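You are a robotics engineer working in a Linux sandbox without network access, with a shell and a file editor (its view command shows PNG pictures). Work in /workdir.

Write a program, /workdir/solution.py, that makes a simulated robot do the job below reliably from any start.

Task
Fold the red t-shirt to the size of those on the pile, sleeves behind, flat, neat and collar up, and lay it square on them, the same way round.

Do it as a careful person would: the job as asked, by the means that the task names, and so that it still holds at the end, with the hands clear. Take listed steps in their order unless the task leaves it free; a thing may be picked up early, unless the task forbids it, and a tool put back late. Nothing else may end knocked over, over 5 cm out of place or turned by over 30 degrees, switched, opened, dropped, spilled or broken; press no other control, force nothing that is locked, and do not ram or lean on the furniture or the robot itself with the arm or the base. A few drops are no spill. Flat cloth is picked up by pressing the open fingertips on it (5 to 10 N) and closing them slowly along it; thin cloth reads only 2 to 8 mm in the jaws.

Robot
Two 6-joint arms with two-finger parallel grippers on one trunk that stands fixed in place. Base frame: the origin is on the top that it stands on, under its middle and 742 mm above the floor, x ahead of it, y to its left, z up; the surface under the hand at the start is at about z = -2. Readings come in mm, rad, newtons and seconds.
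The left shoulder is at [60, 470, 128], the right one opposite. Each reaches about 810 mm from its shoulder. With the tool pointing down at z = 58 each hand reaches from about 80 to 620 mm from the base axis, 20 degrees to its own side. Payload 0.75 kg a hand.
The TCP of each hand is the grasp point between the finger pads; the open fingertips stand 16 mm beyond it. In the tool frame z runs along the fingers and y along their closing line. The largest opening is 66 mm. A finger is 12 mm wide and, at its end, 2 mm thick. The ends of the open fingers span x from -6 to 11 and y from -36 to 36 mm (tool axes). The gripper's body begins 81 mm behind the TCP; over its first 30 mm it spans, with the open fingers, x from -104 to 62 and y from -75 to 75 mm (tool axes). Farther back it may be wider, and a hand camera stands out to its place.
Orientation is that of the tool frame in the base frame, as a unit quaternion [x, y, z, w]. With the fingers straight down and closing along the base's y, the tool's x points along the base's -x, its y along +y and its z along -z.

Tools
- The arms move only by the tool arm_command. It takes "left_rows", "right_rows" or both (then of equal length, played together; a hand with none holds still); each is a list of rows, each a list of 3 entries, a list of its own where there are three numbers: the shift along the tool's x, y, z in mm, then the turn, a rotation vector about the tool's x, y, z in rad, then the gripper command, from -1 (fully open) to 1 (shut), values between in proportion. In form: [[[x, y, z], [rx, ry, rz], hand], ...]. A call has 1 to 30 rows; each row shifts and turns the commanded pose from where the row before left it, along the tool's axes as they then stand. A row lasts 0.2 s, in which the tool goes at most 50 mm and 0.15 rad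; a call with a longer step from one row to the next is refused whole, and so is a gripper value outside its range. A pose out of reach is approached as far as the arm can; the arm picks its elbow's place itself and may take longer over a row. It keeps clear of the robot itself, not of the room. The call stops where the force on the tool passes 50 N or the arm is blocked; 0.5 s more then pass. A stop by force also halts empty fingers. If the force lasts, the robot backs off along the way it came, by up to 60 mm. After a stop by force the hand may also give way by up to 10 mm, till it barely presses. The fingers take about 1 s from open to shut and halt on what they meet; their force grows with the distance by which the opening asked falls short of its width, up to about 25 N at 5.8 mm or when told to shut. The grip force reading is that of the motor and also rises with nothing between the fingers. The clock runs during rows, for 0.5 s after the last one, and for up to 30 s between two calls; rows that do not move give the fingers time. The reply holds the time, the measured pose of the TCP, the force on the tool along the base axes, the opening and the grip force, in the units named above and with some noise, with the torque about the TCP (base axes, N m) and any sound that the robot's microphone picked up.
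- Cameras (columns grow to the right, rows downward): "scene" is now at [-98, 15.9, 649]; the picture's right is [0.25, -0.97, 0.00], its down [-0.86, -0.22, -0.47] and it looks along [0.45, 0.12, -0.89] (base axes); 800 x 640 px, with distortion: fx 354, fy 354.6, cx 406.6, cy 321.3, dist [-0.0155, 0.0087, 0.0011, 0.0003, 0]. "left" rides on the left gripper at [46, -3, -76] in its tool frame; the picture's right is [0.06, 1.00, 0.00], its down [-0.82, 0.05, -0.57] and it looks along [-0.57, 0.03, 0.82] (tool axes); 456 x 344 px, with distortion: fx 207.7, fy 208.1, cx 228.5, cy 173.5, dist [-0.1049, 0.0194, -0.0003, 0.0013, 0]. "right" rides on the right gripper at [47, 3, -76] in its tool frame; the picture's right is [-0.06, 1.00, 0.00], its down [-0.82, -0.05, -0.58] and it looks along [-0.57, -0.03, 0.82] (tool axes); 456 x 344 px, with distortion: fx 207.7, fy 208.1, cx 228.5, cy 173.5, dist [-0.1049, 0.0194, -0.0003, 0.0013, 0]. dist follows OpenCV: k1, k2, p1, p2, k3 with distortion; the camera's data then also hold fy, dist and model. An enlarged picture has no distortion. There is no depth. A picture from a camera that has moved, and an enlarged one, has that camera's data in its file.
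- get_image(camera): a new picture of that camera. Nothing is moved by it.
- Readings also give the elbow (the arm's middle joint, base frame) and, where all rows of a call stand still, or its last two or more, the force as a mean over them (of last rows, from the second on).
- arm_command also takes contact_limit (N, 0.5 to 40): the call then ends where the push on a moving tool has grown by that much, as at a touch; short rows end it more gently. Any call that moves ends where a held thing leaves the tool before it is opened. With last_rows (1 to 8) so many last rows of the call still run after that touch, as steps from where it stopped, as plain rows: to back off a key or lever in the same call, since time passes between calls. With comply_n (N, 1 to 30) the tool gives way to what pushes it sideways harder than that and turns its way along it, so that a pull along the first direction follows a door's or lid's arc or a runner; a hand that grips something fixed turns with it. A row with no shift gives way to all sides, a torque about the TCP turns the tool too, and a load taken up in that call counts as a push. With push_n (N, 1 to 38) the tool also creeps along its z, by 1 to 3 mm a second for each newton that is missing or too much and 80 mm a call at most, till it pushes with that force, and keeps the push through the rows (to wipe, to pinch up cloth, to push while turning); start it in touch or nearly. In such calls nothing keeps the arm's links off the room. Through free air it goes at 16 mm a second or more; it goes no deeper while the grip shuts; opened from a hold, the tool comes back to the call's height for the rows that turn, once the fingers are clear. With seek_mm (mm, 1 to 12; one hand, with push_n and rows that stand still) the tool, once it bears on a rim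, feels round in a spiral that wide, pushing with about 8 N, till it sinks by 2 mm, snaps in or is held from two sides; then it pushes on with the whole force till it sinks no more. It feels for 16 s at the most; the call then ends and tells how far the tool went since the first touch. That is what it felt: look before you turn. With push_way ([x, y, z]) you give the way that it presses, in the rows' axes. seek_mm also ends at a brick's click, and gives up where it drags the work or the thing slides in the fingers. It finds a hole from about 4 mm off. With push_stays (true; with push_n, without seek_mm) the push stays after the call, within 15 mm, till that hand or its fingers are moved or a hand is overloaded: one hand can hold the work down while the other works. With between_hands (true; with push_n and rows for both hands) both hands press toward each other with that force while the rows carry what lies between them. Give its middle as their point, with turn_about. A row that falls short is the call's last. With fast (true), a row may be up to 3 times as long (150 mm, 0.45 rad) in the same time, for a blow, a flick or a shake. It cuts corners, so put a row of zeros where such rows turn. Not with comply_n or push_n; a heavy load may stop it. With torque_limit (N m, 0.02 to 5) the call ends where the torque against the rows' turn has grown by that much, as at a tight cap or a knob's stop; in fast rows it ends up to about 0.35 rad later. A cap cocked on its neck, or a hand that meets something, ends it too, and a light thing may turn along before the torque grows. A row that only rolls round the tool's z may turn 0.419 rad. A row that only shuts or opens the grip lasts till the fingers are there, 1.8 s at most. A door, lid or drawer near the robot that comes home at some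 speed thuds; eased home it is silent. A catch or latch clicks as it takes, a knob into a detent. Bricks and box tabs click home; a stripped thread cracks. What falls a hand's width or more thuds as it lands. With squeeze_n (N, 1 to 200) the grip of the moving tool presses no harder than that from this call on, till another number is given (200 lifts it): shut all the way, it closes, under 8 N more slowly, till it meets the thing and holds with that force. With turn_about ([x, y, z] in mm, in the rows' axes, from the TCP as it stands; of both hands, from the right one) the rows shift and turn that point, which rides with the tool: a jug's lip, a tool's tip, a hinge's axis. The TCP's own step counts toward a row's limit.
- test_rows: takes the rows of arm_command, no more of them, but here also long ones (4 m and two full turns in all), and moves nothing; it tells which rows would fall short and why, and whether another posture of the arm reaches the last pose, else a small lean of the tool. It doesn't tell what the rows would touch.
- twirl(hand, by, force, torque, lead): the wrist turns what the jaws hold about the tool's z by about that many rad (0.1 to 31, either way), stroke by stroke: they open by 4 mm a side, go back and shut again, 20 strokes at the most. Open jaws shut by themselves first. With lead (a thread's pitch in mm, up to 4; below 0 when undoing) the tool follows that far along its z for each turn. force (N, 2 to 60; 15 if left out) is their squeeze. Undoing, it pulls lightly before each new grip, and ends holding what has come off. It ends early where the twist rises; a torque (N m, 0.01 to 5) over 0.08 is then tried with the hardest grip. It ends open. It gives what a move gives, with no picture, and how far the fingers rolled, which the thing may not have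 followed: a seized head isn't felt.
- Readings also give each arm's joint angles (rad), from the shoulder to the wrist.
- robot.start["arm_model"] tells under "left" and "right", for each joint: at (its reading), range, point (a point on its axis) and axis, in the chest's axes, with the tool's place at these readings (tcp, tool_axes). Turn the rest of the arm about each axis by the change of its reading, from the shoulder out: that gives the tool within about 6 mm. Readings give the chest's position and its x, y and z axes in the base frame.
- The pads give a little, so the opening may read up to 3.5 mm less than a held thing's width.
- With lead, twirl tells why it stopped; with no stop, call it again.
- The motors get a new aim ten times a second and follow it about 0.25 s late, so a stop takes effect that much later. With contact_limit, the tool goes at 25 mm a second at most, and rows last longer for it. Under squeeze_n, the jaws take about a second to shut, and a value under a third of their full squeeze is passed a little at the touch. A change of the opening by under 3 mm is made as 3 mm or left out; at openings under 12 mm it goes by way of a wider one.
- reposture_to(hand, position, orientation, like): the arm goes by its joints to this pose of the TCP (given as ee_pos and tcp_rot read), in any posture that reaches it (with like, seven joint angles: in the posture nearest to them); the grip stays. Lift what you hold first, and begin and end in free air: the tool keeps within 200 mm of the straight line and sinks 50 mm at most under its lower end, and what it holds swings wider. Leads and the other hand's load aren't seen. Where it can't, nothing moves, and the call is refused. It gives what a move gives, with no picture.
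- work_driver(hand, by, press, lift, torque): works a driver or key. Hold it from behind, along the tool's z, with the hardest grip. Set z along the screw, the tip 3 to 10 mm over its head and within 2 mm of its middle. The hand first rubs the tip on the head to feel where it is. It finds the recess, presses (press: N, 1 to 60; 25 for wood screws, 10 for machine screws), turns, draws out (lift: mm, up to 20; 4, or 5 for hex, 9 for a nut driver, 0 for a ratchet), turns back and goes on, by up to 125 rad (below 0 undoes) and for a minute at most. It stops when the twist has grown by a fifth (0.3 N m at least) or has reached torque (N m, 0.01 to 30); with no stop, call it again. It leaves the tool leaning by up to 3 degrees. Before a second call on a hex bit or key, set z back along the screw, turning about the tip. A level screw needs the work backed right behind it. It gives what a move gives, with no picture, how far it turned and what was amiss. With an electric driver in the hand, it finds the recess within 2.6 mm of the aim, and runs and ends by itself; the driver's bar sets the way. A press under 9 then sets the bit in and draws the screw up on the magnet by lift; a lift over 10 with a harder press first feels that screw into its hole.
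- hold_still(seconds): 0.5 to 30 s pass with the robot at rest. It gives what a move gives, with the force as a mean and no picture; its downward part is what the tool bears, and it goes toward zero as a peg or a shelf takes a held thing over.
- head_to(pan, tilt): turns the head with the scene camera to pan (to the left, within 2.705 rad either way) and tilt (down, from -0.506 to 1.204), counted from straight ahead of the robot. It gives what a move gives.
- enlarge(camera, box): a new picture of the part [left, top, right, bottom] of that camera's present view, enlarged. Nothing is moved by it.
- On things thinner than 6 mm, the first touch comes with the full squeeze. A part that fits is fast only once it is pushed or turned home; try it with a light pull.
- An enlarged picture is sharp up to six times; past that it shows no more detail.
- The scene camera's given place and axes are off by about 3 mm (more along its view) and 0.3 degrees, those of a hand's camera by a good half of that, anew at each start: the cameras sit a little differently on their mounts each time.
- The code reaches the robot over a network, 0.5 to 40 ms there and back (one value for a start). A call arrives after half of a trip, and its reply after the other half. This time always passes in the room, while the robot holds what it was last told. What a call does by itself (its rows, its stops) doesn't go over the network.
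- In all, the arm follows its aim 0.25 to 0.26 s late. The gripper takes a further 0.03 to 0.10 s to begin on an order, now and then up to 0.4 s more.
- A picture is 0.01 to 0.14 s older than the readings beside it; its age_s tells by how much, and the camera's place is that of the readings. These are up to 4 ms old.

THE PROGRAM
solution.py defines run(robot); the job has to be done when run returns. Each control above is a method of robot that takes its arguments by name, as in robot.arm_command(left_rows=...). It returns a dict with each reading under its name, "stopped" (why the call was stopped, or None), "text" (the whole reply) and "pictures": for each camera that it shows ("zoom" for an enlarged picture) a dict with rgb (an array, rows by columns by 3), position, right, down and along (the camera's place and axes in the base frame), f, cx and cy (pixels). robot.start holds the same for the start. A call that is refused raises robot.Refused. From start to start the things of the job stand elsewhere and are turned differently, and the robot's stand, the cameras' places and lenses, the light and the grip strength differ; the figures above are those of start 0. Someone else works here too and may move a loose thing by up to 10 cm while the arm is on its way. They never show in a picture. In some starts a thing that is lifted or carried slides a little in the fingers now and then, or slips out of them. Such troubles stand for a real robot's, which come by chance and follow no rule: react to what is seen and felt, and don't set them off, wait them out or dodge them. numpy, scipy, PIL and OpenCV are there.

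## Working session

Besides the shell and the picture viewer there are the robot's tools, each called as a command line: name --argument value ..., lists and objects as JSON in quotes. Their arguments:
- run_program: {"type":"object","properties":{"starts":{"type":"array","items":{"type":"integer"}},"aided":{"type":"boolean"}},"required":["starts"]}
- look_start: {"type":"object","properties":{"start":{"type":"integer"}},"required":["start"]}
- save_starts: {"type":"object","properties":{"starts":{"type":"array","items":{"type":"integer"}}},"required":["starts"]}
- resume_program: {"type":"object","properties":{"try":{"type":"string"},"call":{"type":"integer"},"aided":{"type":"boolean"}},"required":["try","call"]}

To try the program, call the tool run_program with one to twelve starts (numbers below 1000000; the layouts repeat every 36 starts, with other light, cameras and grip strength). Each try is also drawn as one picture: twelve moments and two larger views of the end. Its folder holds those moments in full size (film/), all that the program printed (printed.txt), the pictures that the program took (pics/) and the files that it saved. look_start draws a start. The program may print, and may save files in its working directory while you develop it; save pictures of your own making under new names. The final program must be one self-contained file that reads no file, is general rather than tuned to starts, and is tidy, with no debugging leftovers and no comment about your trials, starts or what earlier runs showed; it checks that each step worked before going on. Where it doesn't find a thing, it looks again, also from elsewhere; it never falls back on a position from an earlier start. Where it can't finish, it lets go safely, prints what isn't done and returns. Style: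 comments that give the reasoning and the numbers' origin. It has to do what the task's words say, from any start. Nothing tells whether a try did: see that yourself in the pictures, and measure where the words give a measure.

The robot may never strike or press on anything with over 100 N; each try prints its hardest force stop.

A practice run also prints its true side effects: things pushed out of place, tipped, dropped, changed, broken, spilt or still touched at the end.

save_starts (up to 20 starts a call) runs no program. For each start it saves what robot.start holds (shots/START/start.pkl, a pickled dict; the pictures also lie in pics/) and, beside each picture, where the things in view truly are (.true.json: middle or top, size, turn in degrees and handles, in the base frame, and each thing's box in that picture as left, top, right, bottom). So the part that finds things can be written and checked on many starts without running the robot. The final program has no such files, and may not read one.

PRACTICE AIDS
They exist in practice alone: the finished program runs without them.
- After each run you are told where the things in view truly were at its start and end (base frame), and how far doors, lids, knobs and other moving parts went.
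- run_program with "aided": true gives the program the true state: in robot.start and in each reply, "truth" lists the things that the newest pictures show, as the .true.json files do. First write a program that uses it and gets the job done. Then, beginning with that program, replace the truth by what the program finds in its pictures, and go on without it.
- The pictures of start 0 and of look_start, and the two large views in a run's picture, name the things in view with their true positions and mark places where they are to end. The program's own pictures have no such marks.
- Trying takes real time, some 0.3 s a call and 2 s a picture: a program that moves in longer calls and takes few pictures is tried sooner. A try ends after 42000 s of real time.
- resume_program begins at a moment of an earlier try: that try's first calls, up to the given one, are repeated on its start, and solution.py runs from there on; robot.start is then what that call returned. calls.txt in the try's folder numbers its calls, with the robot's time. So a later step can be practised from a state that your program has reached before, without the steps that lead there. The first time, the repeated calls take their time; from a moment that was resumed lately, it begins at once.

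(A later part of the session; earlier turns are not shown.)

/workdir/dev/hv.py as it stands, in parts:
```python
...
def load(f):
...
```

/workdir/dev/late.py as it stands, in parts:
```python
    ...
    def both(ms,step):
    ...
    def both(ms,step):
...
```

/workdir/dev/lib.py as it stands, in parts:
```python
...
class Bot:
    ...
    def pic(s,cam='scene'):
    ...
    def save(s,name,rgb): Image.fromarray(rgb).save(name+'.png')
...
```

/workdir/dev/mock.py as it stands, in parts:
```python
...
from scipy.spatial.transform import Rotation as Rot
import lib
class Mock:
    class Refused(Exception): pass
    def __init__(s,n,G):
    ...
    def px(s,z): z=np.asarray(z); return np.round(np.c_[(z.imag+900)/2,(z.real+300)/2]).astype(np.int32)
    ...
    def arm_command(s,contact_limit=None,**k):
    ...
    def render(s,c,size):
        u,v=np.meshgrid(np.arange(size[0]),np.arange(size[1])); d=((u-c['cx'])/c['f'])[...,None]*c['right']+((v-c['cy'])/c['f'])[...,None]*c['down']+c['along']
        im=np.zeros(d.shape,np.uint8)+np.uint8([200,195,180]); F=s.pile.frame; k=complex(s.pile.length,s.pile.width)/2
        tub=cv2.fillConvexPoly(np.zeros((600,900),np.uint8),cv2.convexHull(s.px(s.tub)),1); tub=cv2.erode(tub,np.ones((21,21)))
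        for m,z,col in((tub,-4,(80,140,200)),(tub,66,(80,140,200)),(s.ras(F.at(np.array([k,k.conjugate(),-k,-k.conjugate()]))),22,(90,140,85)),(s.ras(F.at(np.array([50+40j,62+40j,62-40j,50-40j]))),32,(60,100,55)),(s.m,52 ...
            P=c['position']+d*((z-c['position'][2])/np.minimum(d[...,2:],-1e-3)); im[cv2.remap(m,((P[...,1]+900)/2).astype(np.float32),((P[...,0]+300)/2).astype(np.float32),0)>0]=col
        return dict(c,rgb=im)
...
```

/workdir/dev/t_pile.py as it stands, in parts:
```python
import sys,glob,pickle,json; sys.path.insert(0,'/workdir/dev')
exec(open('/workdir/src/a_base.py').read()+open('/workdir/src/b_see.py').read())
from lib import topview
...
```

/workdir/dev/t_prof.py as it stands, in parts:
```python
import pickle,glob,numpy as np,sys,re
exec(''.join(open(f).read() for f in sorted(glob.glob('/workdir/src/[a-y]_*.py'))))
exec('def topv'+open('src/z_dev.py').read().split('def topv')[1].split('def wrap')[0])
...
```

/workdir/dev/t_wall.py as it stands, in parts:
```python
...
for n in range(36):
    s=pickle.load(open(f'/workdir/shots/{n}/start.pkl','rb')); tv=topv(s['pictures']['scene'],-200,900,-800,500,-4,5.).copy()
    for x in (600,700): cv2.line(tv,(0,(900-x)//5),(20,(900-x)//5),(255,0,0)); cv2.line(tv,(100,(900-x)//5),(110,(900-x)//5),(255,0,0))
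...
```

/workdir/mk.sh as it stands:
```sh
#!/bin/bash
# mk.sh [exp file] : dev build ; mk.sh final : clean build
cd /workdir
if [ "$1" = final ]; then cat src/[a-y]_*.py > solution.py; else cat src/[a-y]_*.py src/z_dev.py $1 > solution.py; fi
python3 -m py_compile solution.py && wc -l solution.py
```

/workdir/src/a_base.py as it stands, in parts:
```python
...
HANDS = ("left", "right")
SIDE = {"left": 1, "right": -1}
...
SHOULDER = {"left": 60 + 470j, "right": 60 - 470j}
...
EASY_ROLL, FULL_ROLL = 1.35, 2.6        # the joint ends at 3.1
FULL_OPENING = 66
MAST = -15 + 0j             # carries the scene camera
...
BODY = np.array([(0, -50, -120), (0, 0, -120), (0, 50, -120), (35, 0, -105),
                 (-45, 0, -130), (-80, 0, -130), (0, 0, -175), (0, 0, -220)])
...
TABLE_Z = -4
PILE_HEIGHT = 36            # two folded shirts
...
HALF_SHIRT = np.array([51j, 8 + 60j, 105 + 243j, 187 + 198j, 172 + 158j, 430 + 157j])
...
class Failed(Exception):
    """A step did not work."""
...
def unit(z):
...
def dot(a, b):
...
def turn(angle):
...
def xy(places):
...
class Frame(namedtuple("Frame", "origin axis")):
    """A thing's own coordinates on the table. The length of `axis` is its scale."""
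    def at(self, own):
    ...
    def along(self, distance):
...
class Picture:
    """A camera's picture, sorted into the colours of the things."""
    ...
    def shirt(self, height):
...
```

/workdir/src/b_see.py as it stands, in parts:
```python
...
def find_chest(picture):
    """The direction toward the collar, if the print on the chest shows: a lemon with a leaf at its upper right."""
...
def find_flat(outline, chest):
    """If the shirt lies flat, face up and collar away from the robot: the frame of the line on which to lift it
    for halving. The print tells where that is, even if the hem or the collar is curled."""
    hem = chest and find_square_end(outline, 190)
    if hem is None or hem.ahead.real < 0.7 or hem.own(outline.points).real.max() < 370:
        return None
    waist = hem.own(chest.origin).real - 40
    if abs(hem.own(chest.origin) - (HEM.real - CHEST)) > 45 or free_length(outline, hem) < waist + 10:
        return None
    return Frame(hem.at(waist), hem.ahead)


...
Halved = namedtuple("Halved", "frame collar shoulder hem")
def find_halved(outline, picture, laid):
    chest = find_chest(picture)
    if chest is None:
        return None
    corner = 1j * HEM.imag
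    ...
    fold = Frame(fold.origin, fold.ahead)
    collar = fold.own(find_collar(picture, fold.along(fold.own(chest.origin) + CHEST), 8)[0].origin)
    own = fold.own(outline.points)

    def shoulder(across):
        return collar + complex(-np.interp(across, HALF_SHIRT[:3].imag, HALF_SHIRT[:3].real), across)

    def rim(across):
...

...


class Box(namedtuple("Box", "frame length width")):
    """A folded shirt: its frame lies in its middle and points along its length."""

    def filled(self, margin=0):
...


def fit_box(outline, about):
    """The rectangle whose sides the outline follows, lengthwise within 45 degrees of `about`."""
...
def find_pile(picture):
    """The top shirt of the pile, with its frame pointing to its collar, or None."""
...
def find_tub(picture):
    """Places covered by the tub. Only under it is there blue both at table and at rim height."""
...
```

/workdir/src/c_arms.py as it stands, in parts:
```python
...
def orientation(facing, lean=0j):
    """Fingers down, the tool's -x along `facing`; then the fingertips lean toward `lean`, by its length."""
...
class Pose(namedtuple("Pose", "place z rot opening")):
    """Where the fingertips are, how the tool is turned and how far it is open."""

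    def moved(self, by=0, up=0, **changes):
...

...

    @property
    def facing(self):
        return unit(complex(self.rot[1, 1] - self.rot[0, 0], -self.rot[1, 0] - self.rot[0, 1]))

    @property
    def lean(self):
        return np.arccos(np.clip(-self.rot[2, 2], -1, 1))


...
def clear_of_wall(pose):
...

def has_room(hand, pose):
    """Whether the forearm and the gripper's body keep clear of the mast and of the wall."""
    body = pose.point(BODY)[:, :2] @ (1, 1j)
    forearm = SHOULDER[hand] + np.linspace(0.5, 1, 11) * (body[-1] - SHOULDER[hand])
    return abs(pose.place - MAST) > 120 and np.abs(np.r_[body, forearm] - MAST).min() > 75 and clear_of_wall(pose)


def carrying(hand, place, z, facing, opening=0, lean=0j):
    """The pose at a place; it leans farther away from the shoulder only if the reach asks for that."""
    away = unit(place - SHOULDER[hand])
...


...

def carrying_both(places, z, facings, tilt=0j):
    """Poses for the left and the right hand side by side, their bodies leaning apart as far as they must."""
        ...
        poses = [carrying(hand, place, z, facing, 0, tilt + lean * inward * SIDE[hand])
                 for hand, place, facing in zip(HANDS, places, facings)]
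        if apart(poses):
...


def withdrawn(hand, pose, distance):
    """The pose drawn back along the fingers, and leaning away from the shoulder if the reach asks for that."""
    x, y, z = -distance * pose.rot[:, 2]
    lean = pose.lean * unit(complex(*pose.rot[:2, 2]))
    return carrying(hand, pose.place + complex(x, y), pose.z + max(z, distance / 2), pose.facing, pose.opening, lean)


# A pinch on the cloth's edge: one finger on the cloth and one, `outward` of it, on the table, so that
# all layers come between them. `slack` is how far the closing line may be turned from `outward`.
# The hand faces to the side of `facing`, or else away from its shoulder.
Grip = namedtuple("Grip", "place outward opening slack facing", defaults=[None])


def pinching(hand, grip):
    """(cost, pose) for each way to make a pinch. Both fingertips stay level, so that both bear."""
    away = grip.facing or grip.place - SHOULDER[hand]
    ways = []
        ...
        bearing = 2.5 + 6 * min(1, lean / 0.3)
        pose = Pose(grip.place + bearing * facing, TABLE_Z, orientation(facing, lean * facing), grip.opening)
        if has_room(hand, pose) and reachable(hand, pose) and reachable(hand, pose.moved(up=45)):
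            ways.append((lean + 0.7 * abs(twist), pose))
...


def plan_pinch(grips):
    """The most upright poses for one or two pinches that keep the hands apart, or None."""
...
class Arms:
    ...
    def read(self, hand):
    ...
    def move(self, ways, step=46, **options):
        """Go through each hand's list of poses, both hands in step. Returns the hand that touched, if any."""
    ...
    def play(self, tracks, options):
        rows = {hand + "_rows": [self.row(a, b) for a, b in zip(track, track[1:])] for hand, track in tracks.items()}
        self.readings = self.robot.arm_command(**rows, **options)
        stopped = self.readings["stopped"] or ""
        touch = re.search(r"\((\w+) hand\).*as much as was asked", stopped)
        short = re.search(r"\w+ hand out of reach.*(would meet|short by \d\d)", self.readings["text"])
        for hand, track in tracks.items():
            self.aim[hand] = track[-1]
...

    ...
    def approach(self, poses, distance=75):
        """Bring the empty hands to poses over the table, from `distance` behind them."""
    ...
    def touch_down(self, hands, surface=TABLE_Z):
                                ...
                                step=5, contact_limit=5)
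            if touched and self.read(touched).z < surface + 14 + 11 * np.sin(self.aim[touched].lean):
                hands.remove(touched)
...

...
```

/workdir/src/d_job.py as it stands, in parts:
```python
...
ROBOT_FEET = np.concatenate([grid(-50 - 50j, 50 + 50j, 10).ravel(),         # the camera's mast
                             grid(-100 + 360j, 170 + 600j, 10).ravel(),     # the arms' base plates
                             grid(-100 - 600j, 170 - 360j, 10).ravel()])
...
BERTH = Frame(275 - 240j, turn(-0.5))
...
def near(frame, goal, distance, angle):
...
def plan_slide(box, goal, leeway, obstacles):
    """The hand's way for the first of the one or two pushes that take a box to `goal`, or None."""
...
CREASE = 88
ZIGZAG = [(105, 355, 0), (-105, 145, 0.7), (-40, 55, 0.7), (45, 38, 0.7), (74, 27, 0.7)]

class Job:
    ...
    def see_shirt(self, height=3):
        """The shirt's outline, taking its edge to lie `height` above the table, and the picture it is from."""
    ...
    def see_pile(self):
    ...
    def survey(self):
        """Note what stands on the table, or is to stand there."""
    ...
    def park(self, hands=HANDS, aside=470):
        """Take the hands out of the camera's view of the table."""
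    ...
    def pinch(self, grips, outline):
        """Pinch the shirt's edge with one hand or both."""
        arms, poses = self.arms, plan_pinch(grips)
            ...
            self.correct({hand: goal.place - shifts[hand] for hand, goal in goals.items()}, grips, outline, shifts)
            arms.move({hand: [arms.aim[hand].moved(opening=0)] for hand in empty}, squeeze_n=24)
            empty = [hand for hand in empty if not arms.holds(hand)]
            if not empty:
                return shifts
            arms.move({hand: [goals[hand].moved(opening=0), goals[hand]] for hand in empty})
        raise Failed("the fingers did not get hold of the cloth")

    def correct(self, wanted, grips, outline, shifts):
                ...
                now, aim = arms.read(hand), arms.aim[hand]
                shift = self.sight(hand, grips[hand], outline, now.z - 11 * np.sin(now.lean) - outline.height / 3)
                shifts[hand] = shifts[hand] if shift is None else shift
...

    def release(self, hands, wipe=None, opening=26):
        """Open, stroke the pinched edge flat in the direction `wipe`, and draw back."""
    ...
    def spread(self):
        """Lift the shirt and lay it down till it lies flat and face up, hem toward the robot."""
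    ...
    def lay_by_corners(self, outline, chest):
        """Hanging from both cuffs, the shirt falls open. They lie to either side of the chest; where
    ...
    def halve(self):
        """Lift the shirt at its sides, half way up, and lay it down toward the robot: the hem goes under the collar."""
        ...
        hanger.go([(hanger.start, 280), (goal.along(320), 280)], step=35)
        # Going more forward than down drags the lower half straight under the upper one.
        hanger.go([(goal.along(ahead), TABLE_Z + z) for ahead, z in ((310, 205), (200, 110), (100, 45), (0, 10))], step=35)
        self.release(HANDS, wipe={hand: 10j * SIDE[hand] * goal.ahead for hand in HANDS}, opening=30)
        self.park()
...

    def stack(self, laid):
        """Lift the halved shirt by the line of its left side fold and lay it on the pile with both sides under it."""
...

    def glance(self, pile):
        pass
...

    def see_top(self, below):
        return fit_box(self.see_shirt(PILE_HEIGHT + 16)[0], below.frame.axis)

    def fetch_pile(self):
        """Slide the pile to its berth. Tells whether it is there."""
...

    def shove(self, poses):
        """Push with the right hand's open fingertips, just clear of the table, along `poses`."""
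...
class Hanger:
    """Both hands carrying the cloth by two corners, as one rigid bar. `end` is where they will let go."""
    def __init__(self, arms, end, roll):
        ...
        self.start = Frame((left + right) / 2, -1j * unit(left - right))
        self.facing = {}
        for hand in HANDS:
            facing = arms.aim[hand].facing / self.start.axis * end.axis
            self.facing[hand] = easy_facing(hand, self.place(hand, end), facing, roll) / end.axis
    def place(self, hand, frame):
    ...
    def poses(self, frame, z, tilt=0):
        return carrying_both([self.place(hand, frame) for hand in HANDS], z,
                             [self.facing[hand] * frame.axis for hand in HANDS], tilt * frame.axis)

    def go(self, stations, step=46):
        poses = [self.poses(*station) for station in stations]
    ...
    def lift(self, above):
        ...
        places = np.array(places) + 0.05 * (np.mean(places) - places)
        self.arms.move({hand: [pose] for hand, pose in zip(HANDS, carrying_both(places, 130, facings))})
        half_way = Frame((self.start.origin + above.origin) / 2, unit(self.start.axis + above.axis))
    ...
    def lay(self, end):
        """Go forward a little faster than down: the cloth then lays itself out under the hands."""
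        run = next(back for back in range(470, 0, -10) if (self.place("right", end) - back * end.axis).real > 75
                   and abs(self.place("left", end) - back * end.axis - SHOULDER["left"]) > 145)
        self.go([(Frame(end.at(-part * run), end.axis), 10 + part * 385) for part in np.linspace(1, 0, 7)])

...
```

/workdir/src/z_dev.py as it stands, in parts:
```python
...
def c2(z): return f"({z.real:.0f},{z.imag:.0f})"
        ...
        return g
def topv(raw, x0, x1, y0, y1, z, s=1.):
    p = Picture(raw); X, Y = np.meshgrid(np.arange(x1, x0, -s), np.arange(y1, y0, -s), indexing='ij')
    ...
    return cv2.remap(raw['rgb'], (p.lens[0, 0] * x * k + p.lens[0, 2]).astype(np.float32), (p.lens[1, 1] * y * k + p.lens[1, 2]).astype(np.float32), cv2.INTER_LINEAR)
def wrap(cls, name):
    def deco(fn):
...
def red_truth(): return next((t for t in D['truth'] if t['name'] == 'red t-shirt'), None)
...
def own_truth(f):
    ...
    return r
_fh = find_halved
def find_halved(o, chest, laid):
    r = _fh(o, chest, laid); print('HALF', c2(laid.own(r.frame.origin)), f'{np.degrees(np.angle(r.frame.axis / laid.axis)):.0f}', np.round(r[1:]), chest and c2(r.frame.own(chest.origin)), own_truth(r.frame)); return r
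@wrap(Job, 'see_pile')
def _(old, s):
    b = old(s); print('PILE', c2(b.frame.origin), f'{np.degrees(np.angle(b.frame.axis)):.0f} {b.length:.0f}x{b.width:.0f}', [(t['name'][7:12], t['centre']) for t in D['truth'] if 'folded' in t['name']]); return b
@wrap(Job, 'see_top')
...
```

View /workdir/v/m.png

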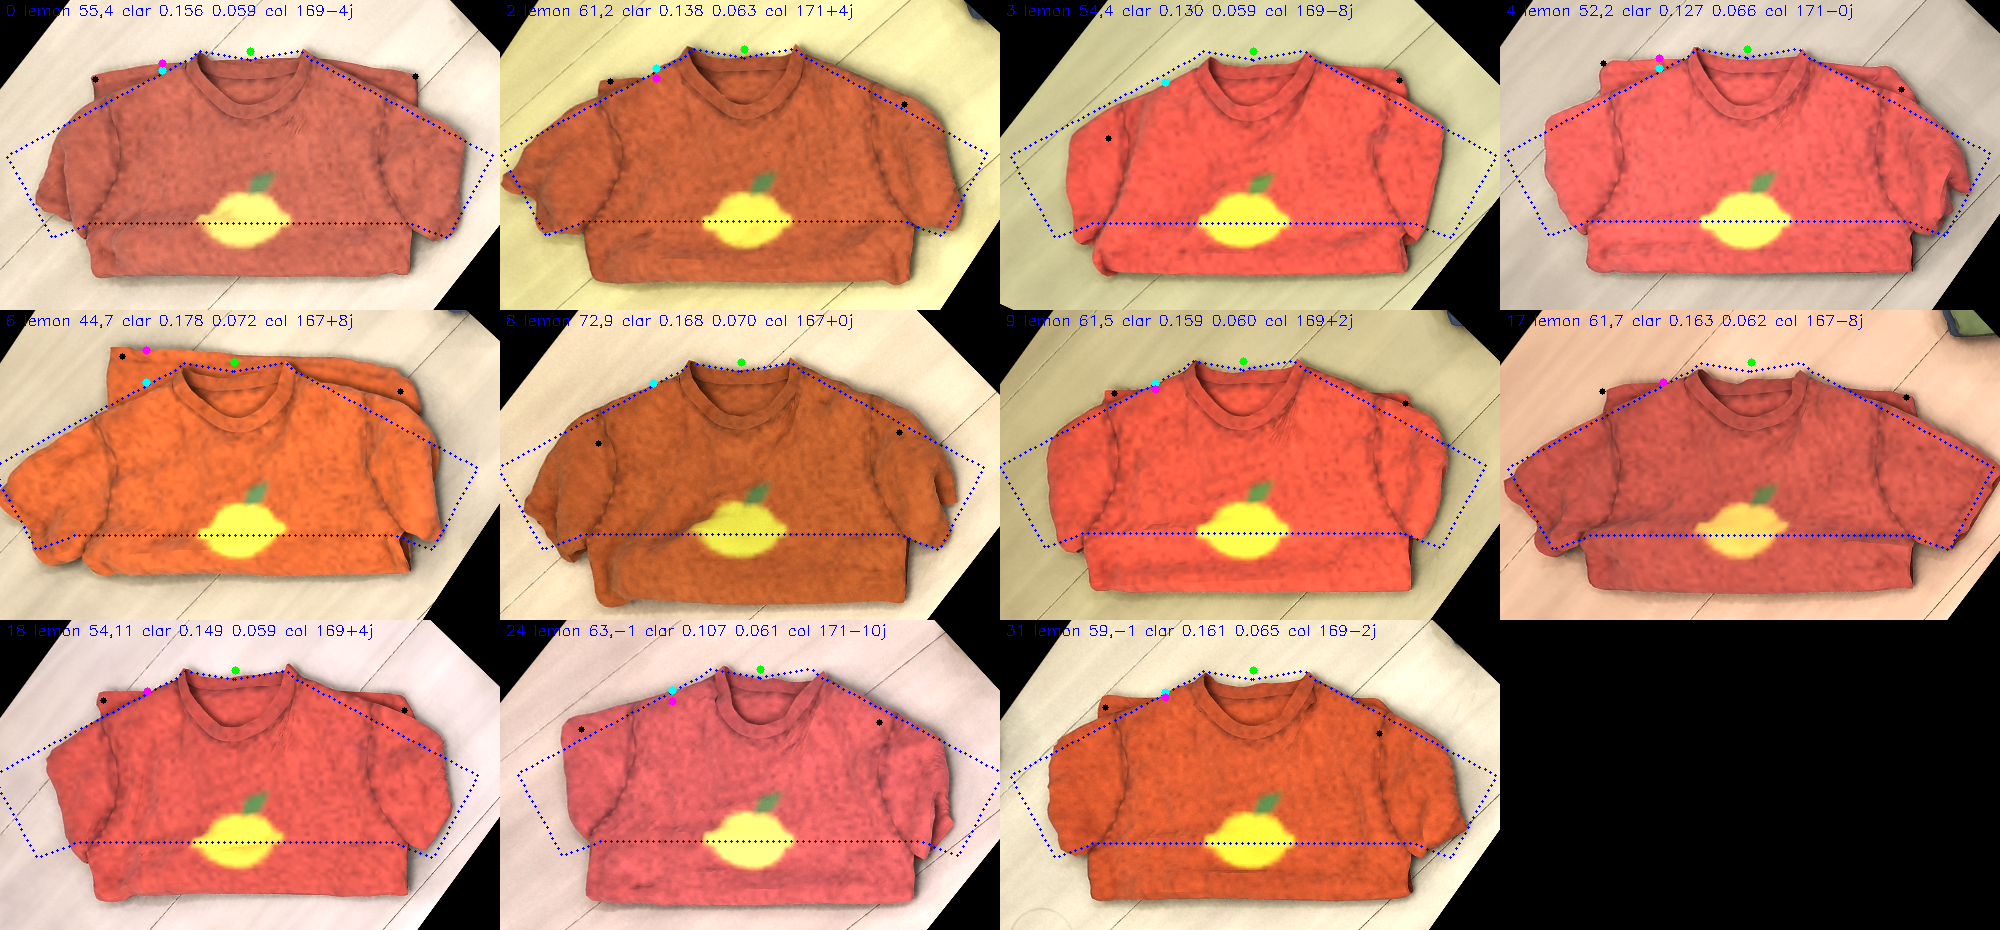

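```bash
cd /workdir && python3 - <<'E'
def sub(p,a,b):
    s=open(p).read(); assert s.count(a)==1,(p,a,s.count(a)); open(p,'w').write(s.replace(a,b))
def between(p,a,b,new):
    s=open(p).read(); i=s.index(a); j=s.index(b,i) if b else len(s); open(p,'w').write(s[:i]+new+s[j:])
open('dev/ed.py','w').write('''def sub(p,a,b):
    s=open(p).read(); assert s.count(a)==1,(p,a,s.count(a)); open(p,'w').write(s.replace(a,b))
def between(p,a,b,new):
    s=open(p).read(); i=s.index(a); j=s.index(b,i) if b else len(s); open(p,'w').write(s[:i]+new+s[j:])
A,B,C,J,Z=['/workdir/src/'+f for f in ('a_base.py','b_see.py','c_arms.py','d_job.py','z_dev.py')]
''')
A,B,C,J,Z=['src/'+f for f in ('a_base.py','b_see.py','c_arms.py','d_job.py','z_dev.py')]
between(B,"    own = fold.own(outline.points)\n\n    def shoulder","class Box(",'''    shoulder = collar + complex(3 - np.interp(CREASE, HALF_SHIRT[:3].imag, HALF_SHIRT[:3].real), CREASE)
    edge = fold.own(outline.edge(fold.at(shoulder), fold.axis))
    # The shoulder slopes away, so farther out the hem shows from under it, unless it falls far short.
    own = fold.own(outline.points[dot(outline.normals, fold.axis) > 0.98]) - edge
    showing = own[(own.imag > -10) & (own.imag < 70) & (own.real > -40)]
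    hem = edge + min(np.median(showing.real), 0) if len(showing) > 6 else None
    return Halved(fold, collar, min(edge, shoulder, key=np.real), hem)


''')
# arms
sub(C,'''    @property
    def lean(self):''','''    @property
    def lowest(self):
        """The height of the lowest corner of the fingertips, which span x from -6 to 11."""
        return self.point([(x, y * self.opening / 2, 0) for x in (-6, 11) for y in (-1, 1)])[:, 2].min()

    @property
    def lean(self):''')
between(C,'def has_room','def carrying(','''def has_room(hand, pose):
    """Whether the forearm and the gripper's body keep clear of the mast, the arm's own base and the wall."""
    body = pose.point(BODY)[:, :2] @ (1, 1j)
    forearm = SHOULDER[hand] + np.linspace(0.5, 1, 11) * (body[-1] - SHOULDER[hand])
    return (abs(pose.place - MAST) > 120 and np.abs(np.r_[body, forearm] - MAST).min() > 75
            and np.abs(body - SHOULDER[hand]).min() > 115 and clear_of_wall(pose))


''')
between(C,"# The hand faces to the side of","def pinching",'''# The hand faces to the side of `facing`, or else away from its shoulder. On thick cloth the inner finger
# would hold the outer one off the table, and the lowest layers would pass under it: so the hand is tilted
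# by `dip`, outer finger down, and scoops.
Grip = namedtuple("Grip", "place outward opening slack facing dip", defaults=[None, 0])


''')
sub(C,'''        pose = Pose(grip.place + bearing * facing, TABLE_Z, orientation(facing, lean * facing), grip.opening)
''','''        rot = orientation(facing, lean * facing)
        rot = rot @ Rotation.from_rotvec([grip.dip * np.sign(dot(1j * facing, grip.outward)), 0, 0]).as_matrix()
        pose = Pose(grip.place + bearing * facing, TABLE_Z, rot, grip.opening)
''')
sub(C,'"""(cost, pose) for each way to make a pinch. Both fingertips stay level, so that both bear."""','"""(cost, pose) for each way to make a pinch. For reach, the hand leans about the closing line."""')
sub(C,"self.read(touched).z < surface + 14 + 11 * np.sin(self.aim[touched].lean)","self.read(touched).lowest < surface + 14")
sub(C,'''        self.readings = self.robot.arm_command(**rows, **options)
''','''        try:
            self.readings = self.robot.arm_command(**rows, **options)
        except self.robot.Refused as refusal:
            raise Failed(f"a move was refused: {refusal}") from None
''')
# job
sub(J,"now.z - 11 * np.sin(now.lean) - outline.height / 3)","now.lowest - (not grips[hand].dip) * outline.height / 3)")
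sub(J,'''            arms.move({hand: [arms.aim[hand].moved(opening=0)] for hand in empty}, squeeze_n=24)
''','''            # A scooping finger would stick on the table and draw the soft arm after it, so the hand goes inward.
            sweeps = {hand: -60 * grips[hand].dip * grips[hand].outward for hand in empty}
            arms.move({hand: [arms.aim[hand].moved(sweeps[hand], opening=0)] * 2 for hand in empty}, step=4, squeeze_n=24)
''')
sub(J,'''            if not empty:
                return shifts
''','''            if not empty:
                return {hand: arms.read(hand).place - shifts[hand] for hand in grips}
''')
sub(J,'"""Pinch the shirt\'s edge with one hand or both."""','"""Pinch the shirt\'s edge with one hand or both. Returns where the fingers have closed, as the scene camera sees it."""')
sub(B,"waist = hem.own(chest.origin).real - 40","waist = hem.own(chest.origin).real - 37")
between(J,"        # Going more forward than down drags","        self.release(HANDS, wipe={hand: 10j",'''        self.lay_halved(hanger, goal)
''')
between(J,"    def stack(self, laid):","    def glance",'''    def lay_halved(self, hanger, goal):
        # Going more forward than down drags the lower half straight under the upper one.
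        hanger.go([(goal.along(ahead), TABLE_Z + z) for ahead, z in ((310, 205), (200, 110), (100, 45), (0, 10))], step=35)

    def stack(self, laid):
        """Lift the halved shirt by the line of its left side fold and lay it on the pile with both sides under it."""
        outline, picture = self.see_shirt(6)
        half = find_halved(outline, picture, laid)
        if half is None or half.hem is None or not -22 < (half.hem - half.shoulder).real < 30:
            raise Failed("the hem did not come to lie at the shoulders")
        ahead = half.frame.ahead
        inner, outer = sorted((half.shoulder, half.hem), key=np.real)
        opening = min(44 + 1.5 * abs(outer - inner), FULL_OPENING)
        fold = outline.edge(half.frame.at(1j * (CREASE - 4)), -ahead)
        grips = {"left": Grip(fold + 4 * ahead, -ahead, 34, 0.2, -1j * ahead, 0.12),
                 "right": Grip(half.frame.at(outer + 11 - opening / 2), ahead, opening, 0.2, 1j * ahead, 0.17)}
        pile = self.see_pile()
        held = self.pinch(grips, outline)
        middle = half.frame.own((held["left"] + held["right"]) / 2).real - half.collar.real / 2
        level = self.arms.read("left").lowest - 4 + PILE_HEIGHT

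        def station(across, z, tilt):
            return Frame(pile.frame.at(middle - 5 + 1j * across), 1j * pile.frame.axis), level + z, -tilt

        hanger = Hanger(self.arms, station(*ZIGZAG[-1])[0], FULL_ROLL)
        hanger.span += 3
        hanger.go([(hanger.start.along(-20), 110), (hanger.start.along(-80), 260), (hanger.start.along(-100), 385)], step=35)
        self.glance(pile)
        hanger.go([station(*ZIGZAG[0])], step=35)
        self.glance(pile)
        for point in ZIGZAG[1:]:
            hanger.make_up_for_sag()
            hanger.go([station(*point)], step=28)
            self.glance(pile)
        self.release(HANDS, wipe={hand: -8 * SIDE[hand] * pile.frame.ahead for hand in HANDS}, opening=30)
        self.park(aside=560)
        return self.see_top(pile)

''')
sub(J,"ZIGZAG = [(105, 355, 0), (-105, 145, 0.7), (-40, 55, 0.7), (45, 38, 0.7), (74, 27, 0.7)]","ZIGZAG = [(112, 365, 0), (-98, 140, 0.7), (-33, 55, 0.7), (45, 36, 0.7), (80, 24, 0.7)]")
sub(J,'''        self.facing = {}
''','''        self.facing = {}
        self.sag = dict.fromkeys(HANDS, 0)
''')
sub(J,'''        return carrying_both([self.place(hand, frame) for hand in HANDS], z,
''','''        return carrying_both([self.place(hand, frame) for hand in HANDS], [z + self.sag[hand] for hand in HANDS],
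''')
sub(J,'''    def go(self, stations''','''    def make_up_for_sag(self):
        """Aim as much higher as the soft arms now hang below their aim."""
        self.sag = {hand: self.arms.aim[hand].z - self.arms.read(hand).z for hand in HANDS}

    def go(self, stations''')
sub(J,"carrying_both(places, 130, facings)","carrying_both(places, (130, 130), facings)")
sub(C,"def carrying_both(places, z, facings","def carrying_both(places, heights, facings")
sub(C,"for hand, place, facing in zip(HANDS, places, facings)]","for hand, place, z, facing in zip(HANDS, places, heights, facings)]")
sub(J,'''    def shove(self''','''    def return_pile(self, top):
        """Slide the pile, with the red shirt on it, back to where it stood."""
        for _ in range(6):
            if self.home is None or near(top.frame, self.home, 25, 0.2):
                return
            poses = plan_slide(top, self.home, 12, cKDTree(xy(ROBOT_FEET)))
            if poses is None:
                break
            self.shove(poses)
            top = self.see_top(top._replace(frame=Frame(0, unit(top.frame.axis + self.home.axis))))
        raise Failed("the pile is not back in its place")

    def shove(self''')
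between(Z,"_fh = find_halved","@wrap(Job, 'see_pile')",'''_fh = find_halved
def find_halved(o, p, laid):
    r = _fh(o, p, laid)
    if r: print('HALF', c2(laid.own(r.frame.origin)), f'{np.degrees(np.angle(r.frame.axis / laid.axis)):.0f}', c2(r.frame.own(find_chest(p).origin)), own_truth(r.frame), 'collar', c2(r.collar), 'hem-sh', r.hem and round((r.hem - r.shoulder).real))
    return r
''')
E
cat > exp/e6.py <<'E'
MOST_LAYS = 6
def side_views(job, top, tag):
    arms = job.arms; f = top.frame
    for hand, d, dist in (('left', 1j * f.ahead, 150), ('right', -1j * f.ahead * turn(.9), 165)):
        try:
            pose = carrying(hand, f.origin + dist * d, 20, -d, 66, -.95 * d)
            arms.approach({hand: pose}, 100); job.picture(hand); Image.fromarray(D['raw']['rgb'][::-1, ::-1]).save(f's{tag}_{hand}.png')
            arms.move({hand: [withdrawn(hand, pose, 120)]}); job.park([hand], 560)
        except Failed as e: print('side', e)
def experiment(robot):
    job = Job(robot); job.park(aside=600)
    print('FETCH', job.fetch_pile())
    job.spread()
    print('FETCH', job.fetch_pile()); job.survey()
    laid = job.halve()
    top = job.stack(laid)
    print('END', own_truth(BERTH))
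    job.return_pile(top)
@wrap(Job, 'shove')
def _(old, s, p):
    print(f'PUSH {c2(p[0].place)}->{c2(p[-2].place)} f{np.degrees(np.angle(p[0].facing)):4.0f}>{np.degrees(np.angle(p[-1].facing)):4.0f} l{p[0].lean:.2f}'); return old(s, p)
@wrap(Job, 'lay_halved')
def _(old, s, hanger, goal):
    def go(pts, step=35): hanger.go([(goal.along(a), TABLE_Z + z) for a, z in pts], step=step)
    def tr(tag):
        s.picture('scene'); t = red_truth()
        if not t: return print('LAY', tag, None)
        u = [goal.own(complex(*q[:2])).real for q in t['own_corners'] + [t['neck']]]
        print('LAY', tag, f'hem-neck {u[0]-u[4]:.0f} {u[1]-u[4]:.0f} neck {u[4]:.0f} z', t['own_corners'][0][2], t['own_corners'][1][2], t['neck'][2])
    def up(): go([(60, 120), (200, 280), (320, 280)], 46)
    A = [(310, 205), (200, 110), (100, 45), (0, 10)]
    tr('hang')
    go(A[:2]); tr('A2'); go(A[2:3]); tr('A3'); go(A[3:]); tr('A4')
    up(); go([(315, 205), (190, 190), (120, 90), (0, 10)]); tr('B')
    up(); go([(315, 205), (220, 70), (130, 20), (0, 10)]); tr('C')
    up(); go([(320, 225), (200, 110), (0, 10)], 49); tr('D')
    hanger.span -= 16
    up(); go(A); tr('E')
    hanger.span += 16
    up(); go(A); tr('A')
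E
./mk.sh exp/e6.py && python3 dev/mock.py 0 1 5 20 31 && python3 dev/t_push.py
```

```text
1314 solution.py
0 sim time 178
PUSH (325,-44)->(372,-198) f -78>-119 l0.55
FETCH True
MOCK no room right [ 80. -86. 395.]
FLAT False 1.00 len 311 free 232 None None
FLAT True 1.01 len 429 free 242 (264,-1) None
FETCH True
FLAT True 1.01 len 429 free 242 (264,-1) None
LAY hang None
LAY A2 None
LAY A3 None
LAY A4 None
LAY B None
LAY C None
LAY D None
LAY E None
LAY A None
HALF (-9,-1) -0 (59,1) None collar (260,17) hem-sh 0
MOCK unreachable right [442. 158. -19.] [1.  1.2 0.4 0.  0.8 0.2]
MOCK unreachable right [440. 161. -19.] [1.  1.2 0.4 0.  0.8 0.2]
  glance ['(-230,343)385 o2.0', '(-45,323)385 o2.0'] None
  glance ['(-130,112)395 o2.0', '(56,112)395 o2.0'] None
  glance ['(-130,-98)170 o2.0', '(56,-98)170 o2.0'] None
  glance ['(-130,-33)85 o2.0', '(56,-33)85 o2.0'] None
  glance ['(-130,45)66 o2.0', '(56,45)66 o2.0'] None
  glance ['(-130,80)54 o2.0', '(56,80)54 o2.0'] None
END None
PUSH (225,-345)->(319,-249) f  64>  97 l0.55
MOCK no room right [ 220. -478.  182.]
MOCK no room right [ 214. -460.  170.]
MOCK no room right [ 207. -441.  158.]
1 sim time 257
PUSH (28,-249)->(167,-247) f -19> -23 l0.55
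PUSH (122,-211)->(180,-216) f -22> -29 l0.55
FETCH True
MOCK no room right [ 80. -36. 395.]
FLAT False 1.00 len 311 free 232 None None
FLAT True 1.01 len 429 free 242 (264,-1) None
FETCH True
FLAT True 1.01 len 429 free 242 (264,-1) None
LAY hang None
LAY A2 None
LAY A3 None
LAY A4 None
LAY B None
LAY C None
LAY D None
LAY E None
LAY A None
HALF (-9,-1) -0 (59,1) None collar (260,17) hem-sh 0
MOCK unreachable right [442. 158. -19.] [1.  1.2 0.4 0.  0.8 0.2]
MOCK unreachable right [440. 161. -19.] [1.  1.2 0.4 0.  0.8 0.2]
  glance ['(-226,360)385 o2.0', '(-40,345)385 o2.0'] None
  glance ['(-130,112)395 o2.0', '(56,112)395 o2.0'] None
  glance ['(-130,-98)170 o2.0', '(56,-98)170 o2.0'] None
  glance ['(-130,-33)85 o2.0', '(56,-33)85 o2.0'] None
  glance ['(-130,45)66 o2.0', '(56,45)66 o2.0'] None
  glance ['(-130,80)54 o2.0', '(56,80)54 o2.0'] None
END None
PUSH (277,-126)->(243,-192) f  63>  65 l0.55
PUSH (350,-321)->(269,-273) f 155> 161 l0.55
PUSH (12,-209)->(77,-242) f -19> -14 l0.55
5 sim time 253
PUSH (518,-310)->(460,-376) f-131>-128 l0.35
PUSH (512,-554)->(338,-324) f 142> 151 l0.35
FETCH True
MOCK no room left [557.  34.  25.]
MOCK no room left [557.  34.  11.]
MOCK no room left [557.  34.  -3.]
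MOCK no room left [557.  34. -16.]
MOCK no room left [156. 319. 425.]
MOCK no room left [118. 317. 410.]
MOCK no room left [ 80. 315. 395.]
MOCK no room left [104. 315. 374.]
MOCK no room left [129. 315. 352.]
FLAT False 1.00 len 311 free 232 None None
FLAT True 1.01 len 429 free 242 (264,-1) None
FETCH True
FLAT True 1.01 len 429 free 242 (264,-1) None
LAY hang None
LAY A2 None
LAY A3 None
LAY A4 None
LAY B None
LAY C None
LAY D None
LAY E None
LAY A None
HALF (-9,-1) -0 (59,1) None collar (260,17) hem-sh 0
MOCK unreachable right [442. 158. -19.] [1.  1.2 0.4 0.  0.8 0.2]
MOCK unreachable right [440. 161. -19.] [1.  1.2 0.4 0.  0.8 0.2]
  glance ['(-236,353)385 o2.0', '(-51,343)385 o2.0'] None
  glance ['(-130,112)395 o2.0', '(56,112)395 o2.0'] None
20 sim time 199
FETCH False
MOCK no room right [ 80. -60. 395.]
FLAT False 1.00 len 311 free 232 None None
FLAT True 1.01 len 429 free 243 (264,-1) None
PUSH (257,-508)->(337,-391) f  52>  52 l0.55
PUSH (441,-475)->(338,-327) f 142> 151 l0.55
FETCH True
FLAT True 1.01 len 429 free 243 (264,-1) None
LAY hang None
LAY A2 None
LAY A3 None
LAY A4 None
LAY B None
LAY C None
LAY D None
LAY E None
LAY A None
HALF (-9,-1) -0 (59,1) None collar (258,-21) hem-sh -7
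  glance ['(-277,335)385 o2.0', '(-101,281)385 o2.0'] None
  glance ['(-127,112)395 o2.0', '(57,112)395 o2.0'] None
  glance ['(-127,-98)170 o2.0', '(57,-98)170 o2.0'] None
  glance ['(-127,-33)85 o2.0', '(57,-33)85 o2.0'] None
  glance ['(-127,45)66 o2.0', '(57,45)66 o2.0'] None
  glance ['(-127,80)54 o2.0', '(57,80)54 o2.0'] None
END None
PUSH (132,-163)->(296,-276) f -30> -36 l0.55
MOCK no room right [  73. -129.  132.]
PUSH (371,-194)->(338,-314) f  55>  52 l0.55
31 sim time 207
FETCH False
MOCK no room right [ 176. -321.  427.]
MOCK no room right [ 153. -335.  416.]
MOCK no room right [ 129. -350.  406.]
MOCK no room left [ 13.  97. 395.]
MOCK no room right [ 106. -364.  395.]
MOCK no room left [ 38. 102. 374.]
MOCK no room right [ 132. -359.  374.]
MOCK no room right [ 157. -353.  352.]
FLAT False 1.00 len 312 free 231 None None
FLAT True 1.01 len 429 free 243 (264,-1) None
PUSH (293,-646)->(381,-422) f  62>  61 l0.55
PUSH (488,-490)->(335,-329) f 151> 151 l0.45
FETCH True
FLAT True 1.01 len 429 free 243 (264,-1) None
LAY hang None
LAY A2 None
LAY A3 None
LAY A4 None
LAY B None
LAY C None
LAY D None
LAY E None
LAY A None
HALF (-9,-1) -0 (59,1) None collar (260,17) hem-sh 0
MOCK unreachable right [442. 158. -19.] [1.  1.2 0.4 0.  0.8 0.2]
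MOCK unreachable right [440. 161. -19.] [1.  1.2 0.4 0.  0.8 0.2]
  glance ['(-238,352)385 o2.0', '(-52,343)385 o2.0'] None
  glance ['(-130,112)395 o2.0', '(56,112)395 o2.0'] None
  glance ['(-130,-98)170 o2.0', '(56,-98)170 o2.0'] None
 5 (449,-407) -41 2 ( 519,-310)->( 461,-376) f-131>-128 l0.35  | back 1 ( 165,-155)->( 392,-328) f -29> -41 l0.55 0.5s
20 (325,-407) -38 NONE 2 ( 257,-507)->( 338,-390) f  52>  52 l0.55 | back 2 ( 156,-169)->( 298,-253) f -29> -29 l0.55 1.8s
24 (380,-370) -34 1 ( 478,-468)->( 339,-319) f 146> 151 l0.55  | back 1 ( 170,-147)->( 327,-278) f -29> -34 l0.55 0.0s
27 (363,-324) -32 1 ( 475,-407)->( 349,-308) f 148> 151 l0.55  | back 1 ( 160,-160)->( 296,-247) f -29> -32 l0.55 0.0s
31 (337,-535) -28 NONE 2 ( 292,-645)->( 381,-421) f  62>  61 l0.55 | back 2 ( 159,-166)->( 327,-274) f -29> -28 l0.55 1.2s
19 (224,-261) -28 2 ( 107,-189)->( 189,-238) f -28> -28 l0.55  | back 1 ( 365,-153)->( 301,-223) f  61>  62 l0.55 0.0s
 2 (179,-222) -28 1 (  48,-176)->( 176,-223) f -28> -29 l0.55  | back 1 ( 404,-290)->( 278,-238) f 151> 152 l0.55 0.0s
26 (310,-332) -27 2 ( 256,-436)->( 296,-352) f  63>  61 l0.55  | back 2 ( 327,-135)->( 283,-217) f  61>  62 l0.55 0.0s
34 (205,-271) -25 2 (  77,-226)->( 190,-268) f -25> -25 l0.55  | back 1 ( 377,-161)->( 299,-224) f  61>  65 l0.55 0.1s
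18 (97,-234) -22 1 ( -43,-215)->( 169,-235) f -22> -29 l0.55  | back 1 ( 413,-273)->( 207,-222) f 151> 158 l0.55 0.0s
11 (198,-254) -20 1 (  60,-241)->( 171,-237) f -20> -29 l0.55  | back 2 ( 394,-302)->( 303,-240) f 151> 158 l0.55 0.0s
 1 (169,-260) -19 1 (  30,-249)->( 169,-247) f -19> -23 l0.55  | back 2 ( 400,-293)->( 294,-231) f 151> 158 l0.55 0.0s
23 (151,-262) -18 1 (  12,-254)->( 169,-247) f -18> -23 l0.55  | back 2 ( 331,-137)->( 282,-201) f  61>  67 l0.55 0.0s
21 (244,-209) -17 1 ( 124,-132)->( 215,-151) f -17> -29 l0.55  | back 1 ( 406,-286)->( 334,-229) f 151> 163 l0.55 0.0s
25 (273,-291) -17 1 ( 227,-401)->( 234,-312) f  73>  61 l0.35  | back 1 ( 294,-116)->( 246,-192) f  61>  73 l0.55 0.0s
13 (338,-337) -14 2 ( 318,-455)->( 331,-344) f  76>  72 l0.55  | back 1 ( 173,-142)->( 269,-258) f -29> -20 l0.55 0.0s
14 (231,-187) -14 2 ( 106,-130)->( 224,-146) f -14> -29 l0.55  | back 1 ( 390,-311)->( 312,-229) f 151> 166 l0.55 0.0s
15 (213,-264) -10 1 (  71,-276)->( 178,-247) f -10> -23 l0.55  | back 2 ( 401,-297)->( 320,-226) f 151> 165 l0.55 0.0s
17 (337,-430)  -9 2 ( 315,-549)->( 332,-365) f  81>  66 l0.55  | back 2 ( 157,-170)->( 278,-260) f -29> -19 l0.55 0.0s
 4 (324,-267)  -7 1 ( 456,-318)->( 336,-326) f 173> 151 l0.55  | back 1 ( 146,-191)->( 228,-274) f -29>  -7 l0.55 0.0s
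 3 (235,-243)  -6 1 ( 100,-221)->( 191,-197) f  -6> -23 l0.55  | back 1 ( 412,-273)->( 327,-214) f 151> 168 l0.55 0.0s
28 (376,-344)   1 2 ( 380,-462)->( 349,-346) f  91>  76 l0.55  | back 1 ( 169,-151)->( 292,-296) f -29>  -5 l0.55 0.0s
33 (430,-429)   8 NONE 2 ( 470,-545)->( 382,-356) f  98>  80 l0.55 | back 2 ( 154,-173)->( 338,-297) f -29> -10 l0.55 1.3s
30 (289,-338)  11 NONE 2 ( 301,-459)->( 258,-285) f 101>  81 l0.55 | back 2 ( 157,-169)->( 241,-219) f -29> -29 l0.55 1.0s
 0 (298,-173)  12 1 ( 326, -46)->( 371,-199) f -78>-119 l0.55  | back 1 ( 251,-362)->( 344,-244) f  61>  96 l0.55 0.0s
32 (271,-294)  17 2 ( 131,-302)->( 272,-228) f  17> -17 l0.35  | back 2 ( 156,-175)->( 259,-277) f -29>  -6 l0.55 0.0s
10 (361,-228)  19 2 ( 353,-105)->( 432,-229) f -71>-107 l0.55  | back 2 ( 147,-188)->( 262,-282) f -29>  -5 l0.55 0.1s
12 (370,-255)  20 2 ( 372,-381)->( 333,-309) f 110>  98 l0.55  | back 1 ( 137,-207)->( 293,-322) f -29>  20 l0.55 0.0s
 8 (308,-373)  21 1 ( 340,-489)->( 234,-292) f 111>  61 l0.45  | back 2 ( 155,-178)->( 221,-243) f -29> -16 l0.55 0.0s
29 (163,-231)  23 1 (  24,-250)->( 210,-162) f  23> -29 l0.55  | back 1 ( 412,-273)->( 242,-168) f 151>-163 l0.55 0.0s
22 (259,-238)  24 2 ( 128,-272)->( 232,-215) f  24>  11 l0.55  | back 2 ( 144,-200)->( 231,-261) f -29> -16 l0.55 0.0s
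 9 (382,-198)  25 2 ( 371, -73)->( 462,-253) f -65>-119 l0.55  | back 2 ( 251,-361)->( 304,-282) f  61>  75 l0.55 0.2s
 6 (185,-230)  26 1 (  46,-256)->( 216,-152) f  26> -29 l0.55  | back 1 ( 413,-273)->( 260,-162) f 151>-160 l0.55 0.0s
35 (314,-363)  35 1 ( 360,-476)->( 214,-278) f 125>  56 l0.45  | back 2 ( 146,-194)->( 219,-262) f -29> -13 l0.55 0.0s
 7 (300,-287)  41 1 ( 337,-412)->( 190,-280) f 131>  67 l0.35  | back 2 ( 139,-207)->( 277,-335) f -29>  24 l0.45 0.0s
16 (274,-215)  42 2 ( 340,-315)->( 250,-245) f 132> 114 l0.55  | back 2 ( 412,-272)->( 283,-180) f 151>-173 l0.55 0.0s
```

```bash
cd /workdir && python3 - <<'E'
exec(open('dev/ed.py').read())
between(C,'def withdrawn(','# A pinch on the cloth','''def withdrawn(hand, pose, distance):
    """The pose drawn back along the fingers, or more steeply if there is no room behind them."""
    x, y, z = -distance * pose.rot[:, 2]
    lean = pose.lean * unit(complex(*pose.rot[:2, 2]))
    for part in (1, 0.5, 0):
        back = carrying(hand, pose.place + part * complex(x, y), pose.z + max(z, distance / 2), pose.facing,
                        pose.opening, lean)
        if has_room(hand, back):
            break
    return back


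''')
between(J,'        run = next(back for back','        self.go([(Frame(end.at(-part','''        run = next(back for back in range(470, -1, -10)
                   if all(self.place(hand, end.along(-back)).real > 85
                          and abs(self.place(hand, end.along(-back)) - SHOULDER[hand]) > 145 for hand in HANDS))
''')
between(J,'    def return_pile','    def shove','''    def return_pile(self, pile, top):
        """Slide the pile back to where it stood. The red shirt on `top` hides it, and shows where it has got to."""
        below = Frame(top.frame.own(pile.frame.origin), pile.frame.axis / top.frame.axis)
        for _ in range(6):
            if self.home is None or near(pile.frame, self.home, 25, 0.2):
                return
            plan = plan_slide(pile, self.home, 12, cKDTree(xy(ROBOT_FEET)))
            if plan is None:
                break
            self.shove(plan)
            top = self.see_top(top.frame.axis * plan[-1].facing / plan[0].facing)
            pile = pile._replace(frame=Frame(top.frame.at(below.origin), top.frame.axis * below.axis))
        raise Failed("the pile is not back in its place")

''')
sub(J,'''    def see_top(self, below):
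        return fit_box(self.see_shirt(PILE_HEIGHT + 16)[0], below.frame.axis)''','''    def see_top(self, about):
        return fit_box(self.see_shirt(PILE_HEIGHT + 16)[0], about)''')
sub(J,"        return self.see_top(pile)\n","        return pile, self.see_top(pile.frame.axis)\n")
sub('exp/e6.py',"top = job.stack(laid)","pile, top = job.stack(laid)")
sub('exp/e6.py',"job.return_pile(top)","side_views(job, top, 'a')\n    job.return_pile(pile, top)")
sub('dev/mock.py',"for o,r,col in((0,38,(220,190,40)),(48*np.exp(-.6j),10,(70,120,50))))","for o,r,col in((0,38,(220,190,40)),(48*np.exp(-.41j),10,(70,120,50))))+((cv2.polylines(np.zeros((600,900),np.uint8),[s.px(s.lem[0]+s.lem[1]*(168+52*(abs(AC)**2.3-1+1j*AC)))],False,1,2),56 if s.onpile else 4,(140,50,35)),)")
sub('dev/mock.py',"import lib\n","import lib\nAC=np.linspace(-.92,.92,30)\n")
E
./mk.sh exp/e6.py && python3 dev/mock.py 0 31 | grep -v LAY
cat > dev/t_heap.py <<'E'
import pickle,glob,numpy as np,sys,time
exec(''.join(open(f).read() for f in sorted(glob.glob('/workdir/src/[a-y]_*.py'))))
exec('def topv'+open('src/z_dev.py').read().split('def topv')[1].split('def wrap')[0])
from PIL import Image
g=Grip(400+100j,turn(-.8),50,.2,1j*turn(-.8),.17); p=plan_pinch({'right':g})['right']
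for y in (-25,25): q=p.point((0,y,0)); print('out',dot(complex(*q[:2])-p.place,g.outward).round(),'z',q[2].round(1))
class X(Exception): pass
ims=[]
for n in range(36):
    raw=pickle.load(open(f'shots/{n}/start.pkl','rb'))['pictures']['scene']; pic=Picture(raw); o=pic.shirt(7)
    j=Job.__new__(Job); j.laid_at=[]; pile=find_pile(pic); j.obstacles=cKDTree(xy(np.r_[pile._replace(frame=BERTH).filled(12)*0,find_tub(pic),ROBOT_FEET]))
    def pinch(grips,outline): raise X(grips)
    j.pinch=pinch
    try: j.lay_by_corners(o,None)
    except X as e: grips=e.args[0]
    except Failed: grips={}
    m=o.points.mean(); x1,y1=m.real+190,m.imag+190; tv=topv(raw,x1-379.9,x1,y1-379.9,y1,3,2).copy(); P=lambda z:(int((y1-z.imag)/2),int((x1-z.real)/2))
    for h,g in grips.items(): cv2.line(tv,P(g.place-g.outward*19),P(g.place+g.outward*19),(0,255,0) if h=='left' else (0,255,255),2)
    cv2.putText(tv,f'{n} {m.real:.0f},{m.imag:.0f}',(2,12),0,.45,(0,0,255)); ims.append(tv)
Image.fromarray(np.vstack([np.hstack(ims[i:i+9]) for i in range(0,36,9)])).save('v/m.png')
E
python3 dev/t_heap.py
```

```text
1323 solution.py
0 sim time 194
PUSH (325,-44)->(372,-198) f -78>-119 l0.55
FETCH True
FLAT False 1.00 len 311 free 232 None None
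FLAT True 1.01 len 429 free 242 (264,-1) None
FETCH True
FLAT True 1.01 len 429 free 242 (264,-1) None
HALF (-9,-1) -0 (59,2) None collar (226,2) hem-sh 2
  glance ['(-240,345)385 o2.0', '(-62,306)385 o2.0'] None
  glance ['(-112,112)395 o2.0', '(70,112)395 o2.0'] None
  glance ['(-112,-98)170 o2.0', '(70,-98)170 o2.0'] None
  glance ['(-112,-33)85 o2.0', '(70,-33)85 o2.0'] None
  glance ['(-112,45)66 o2.0', '(70,45)66 o2.0'] None
  glance ['(-112,80)54 o2.0', '(70,80)54 o2.0'] None
END None
PUSH (271,-358)->(355,-245) f  64>  97 l0.55
31 sim time 222
FETCH False
MOCK no room right [ 184. -348.  395.]
FLAT False 1.00 len 312 free 231 None None
FLAT True 1.01 len 430 free 243 (264,-1) None
PUSH (293,-646)->(381,-422) f  62>  61 l0.55
PUSH (488,-490)->(335,-329) f 151> 151 l0.45
FETCH True
FLAT True 1.01 len 430 free 243 (264,-1) None
HALF (-9,-1) -0 (59,2) None collar (226,2) hem-sh 2
  glance ['(-248,353)385 o2.0', '(-69,325)385 o2.0'] None
  glance ['(-112,112)395 o2.0', '(70,112)395 o2.0'] None
  glance ['(-112,-98)170 o2.0', '(70,-98)170 o2.0'] None
  glance ['(-112,-33)85 o2.0', '(70,-33)85 o2.0'] None
  glance ['(-112,45)66 o2.0', '(70,45)66 o2.0'] None
  glance ['(-112,80)54 o2.0', '(70,80)54 o2.0'] None
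END None
PUSH (156,-170)->(327,-293) f -29> -28 l0.55
PUSH (445,-226)->(360,-459) f-119>-118 l0.55
out 25.0 z -7.9
out -25.0 z -0.1
```

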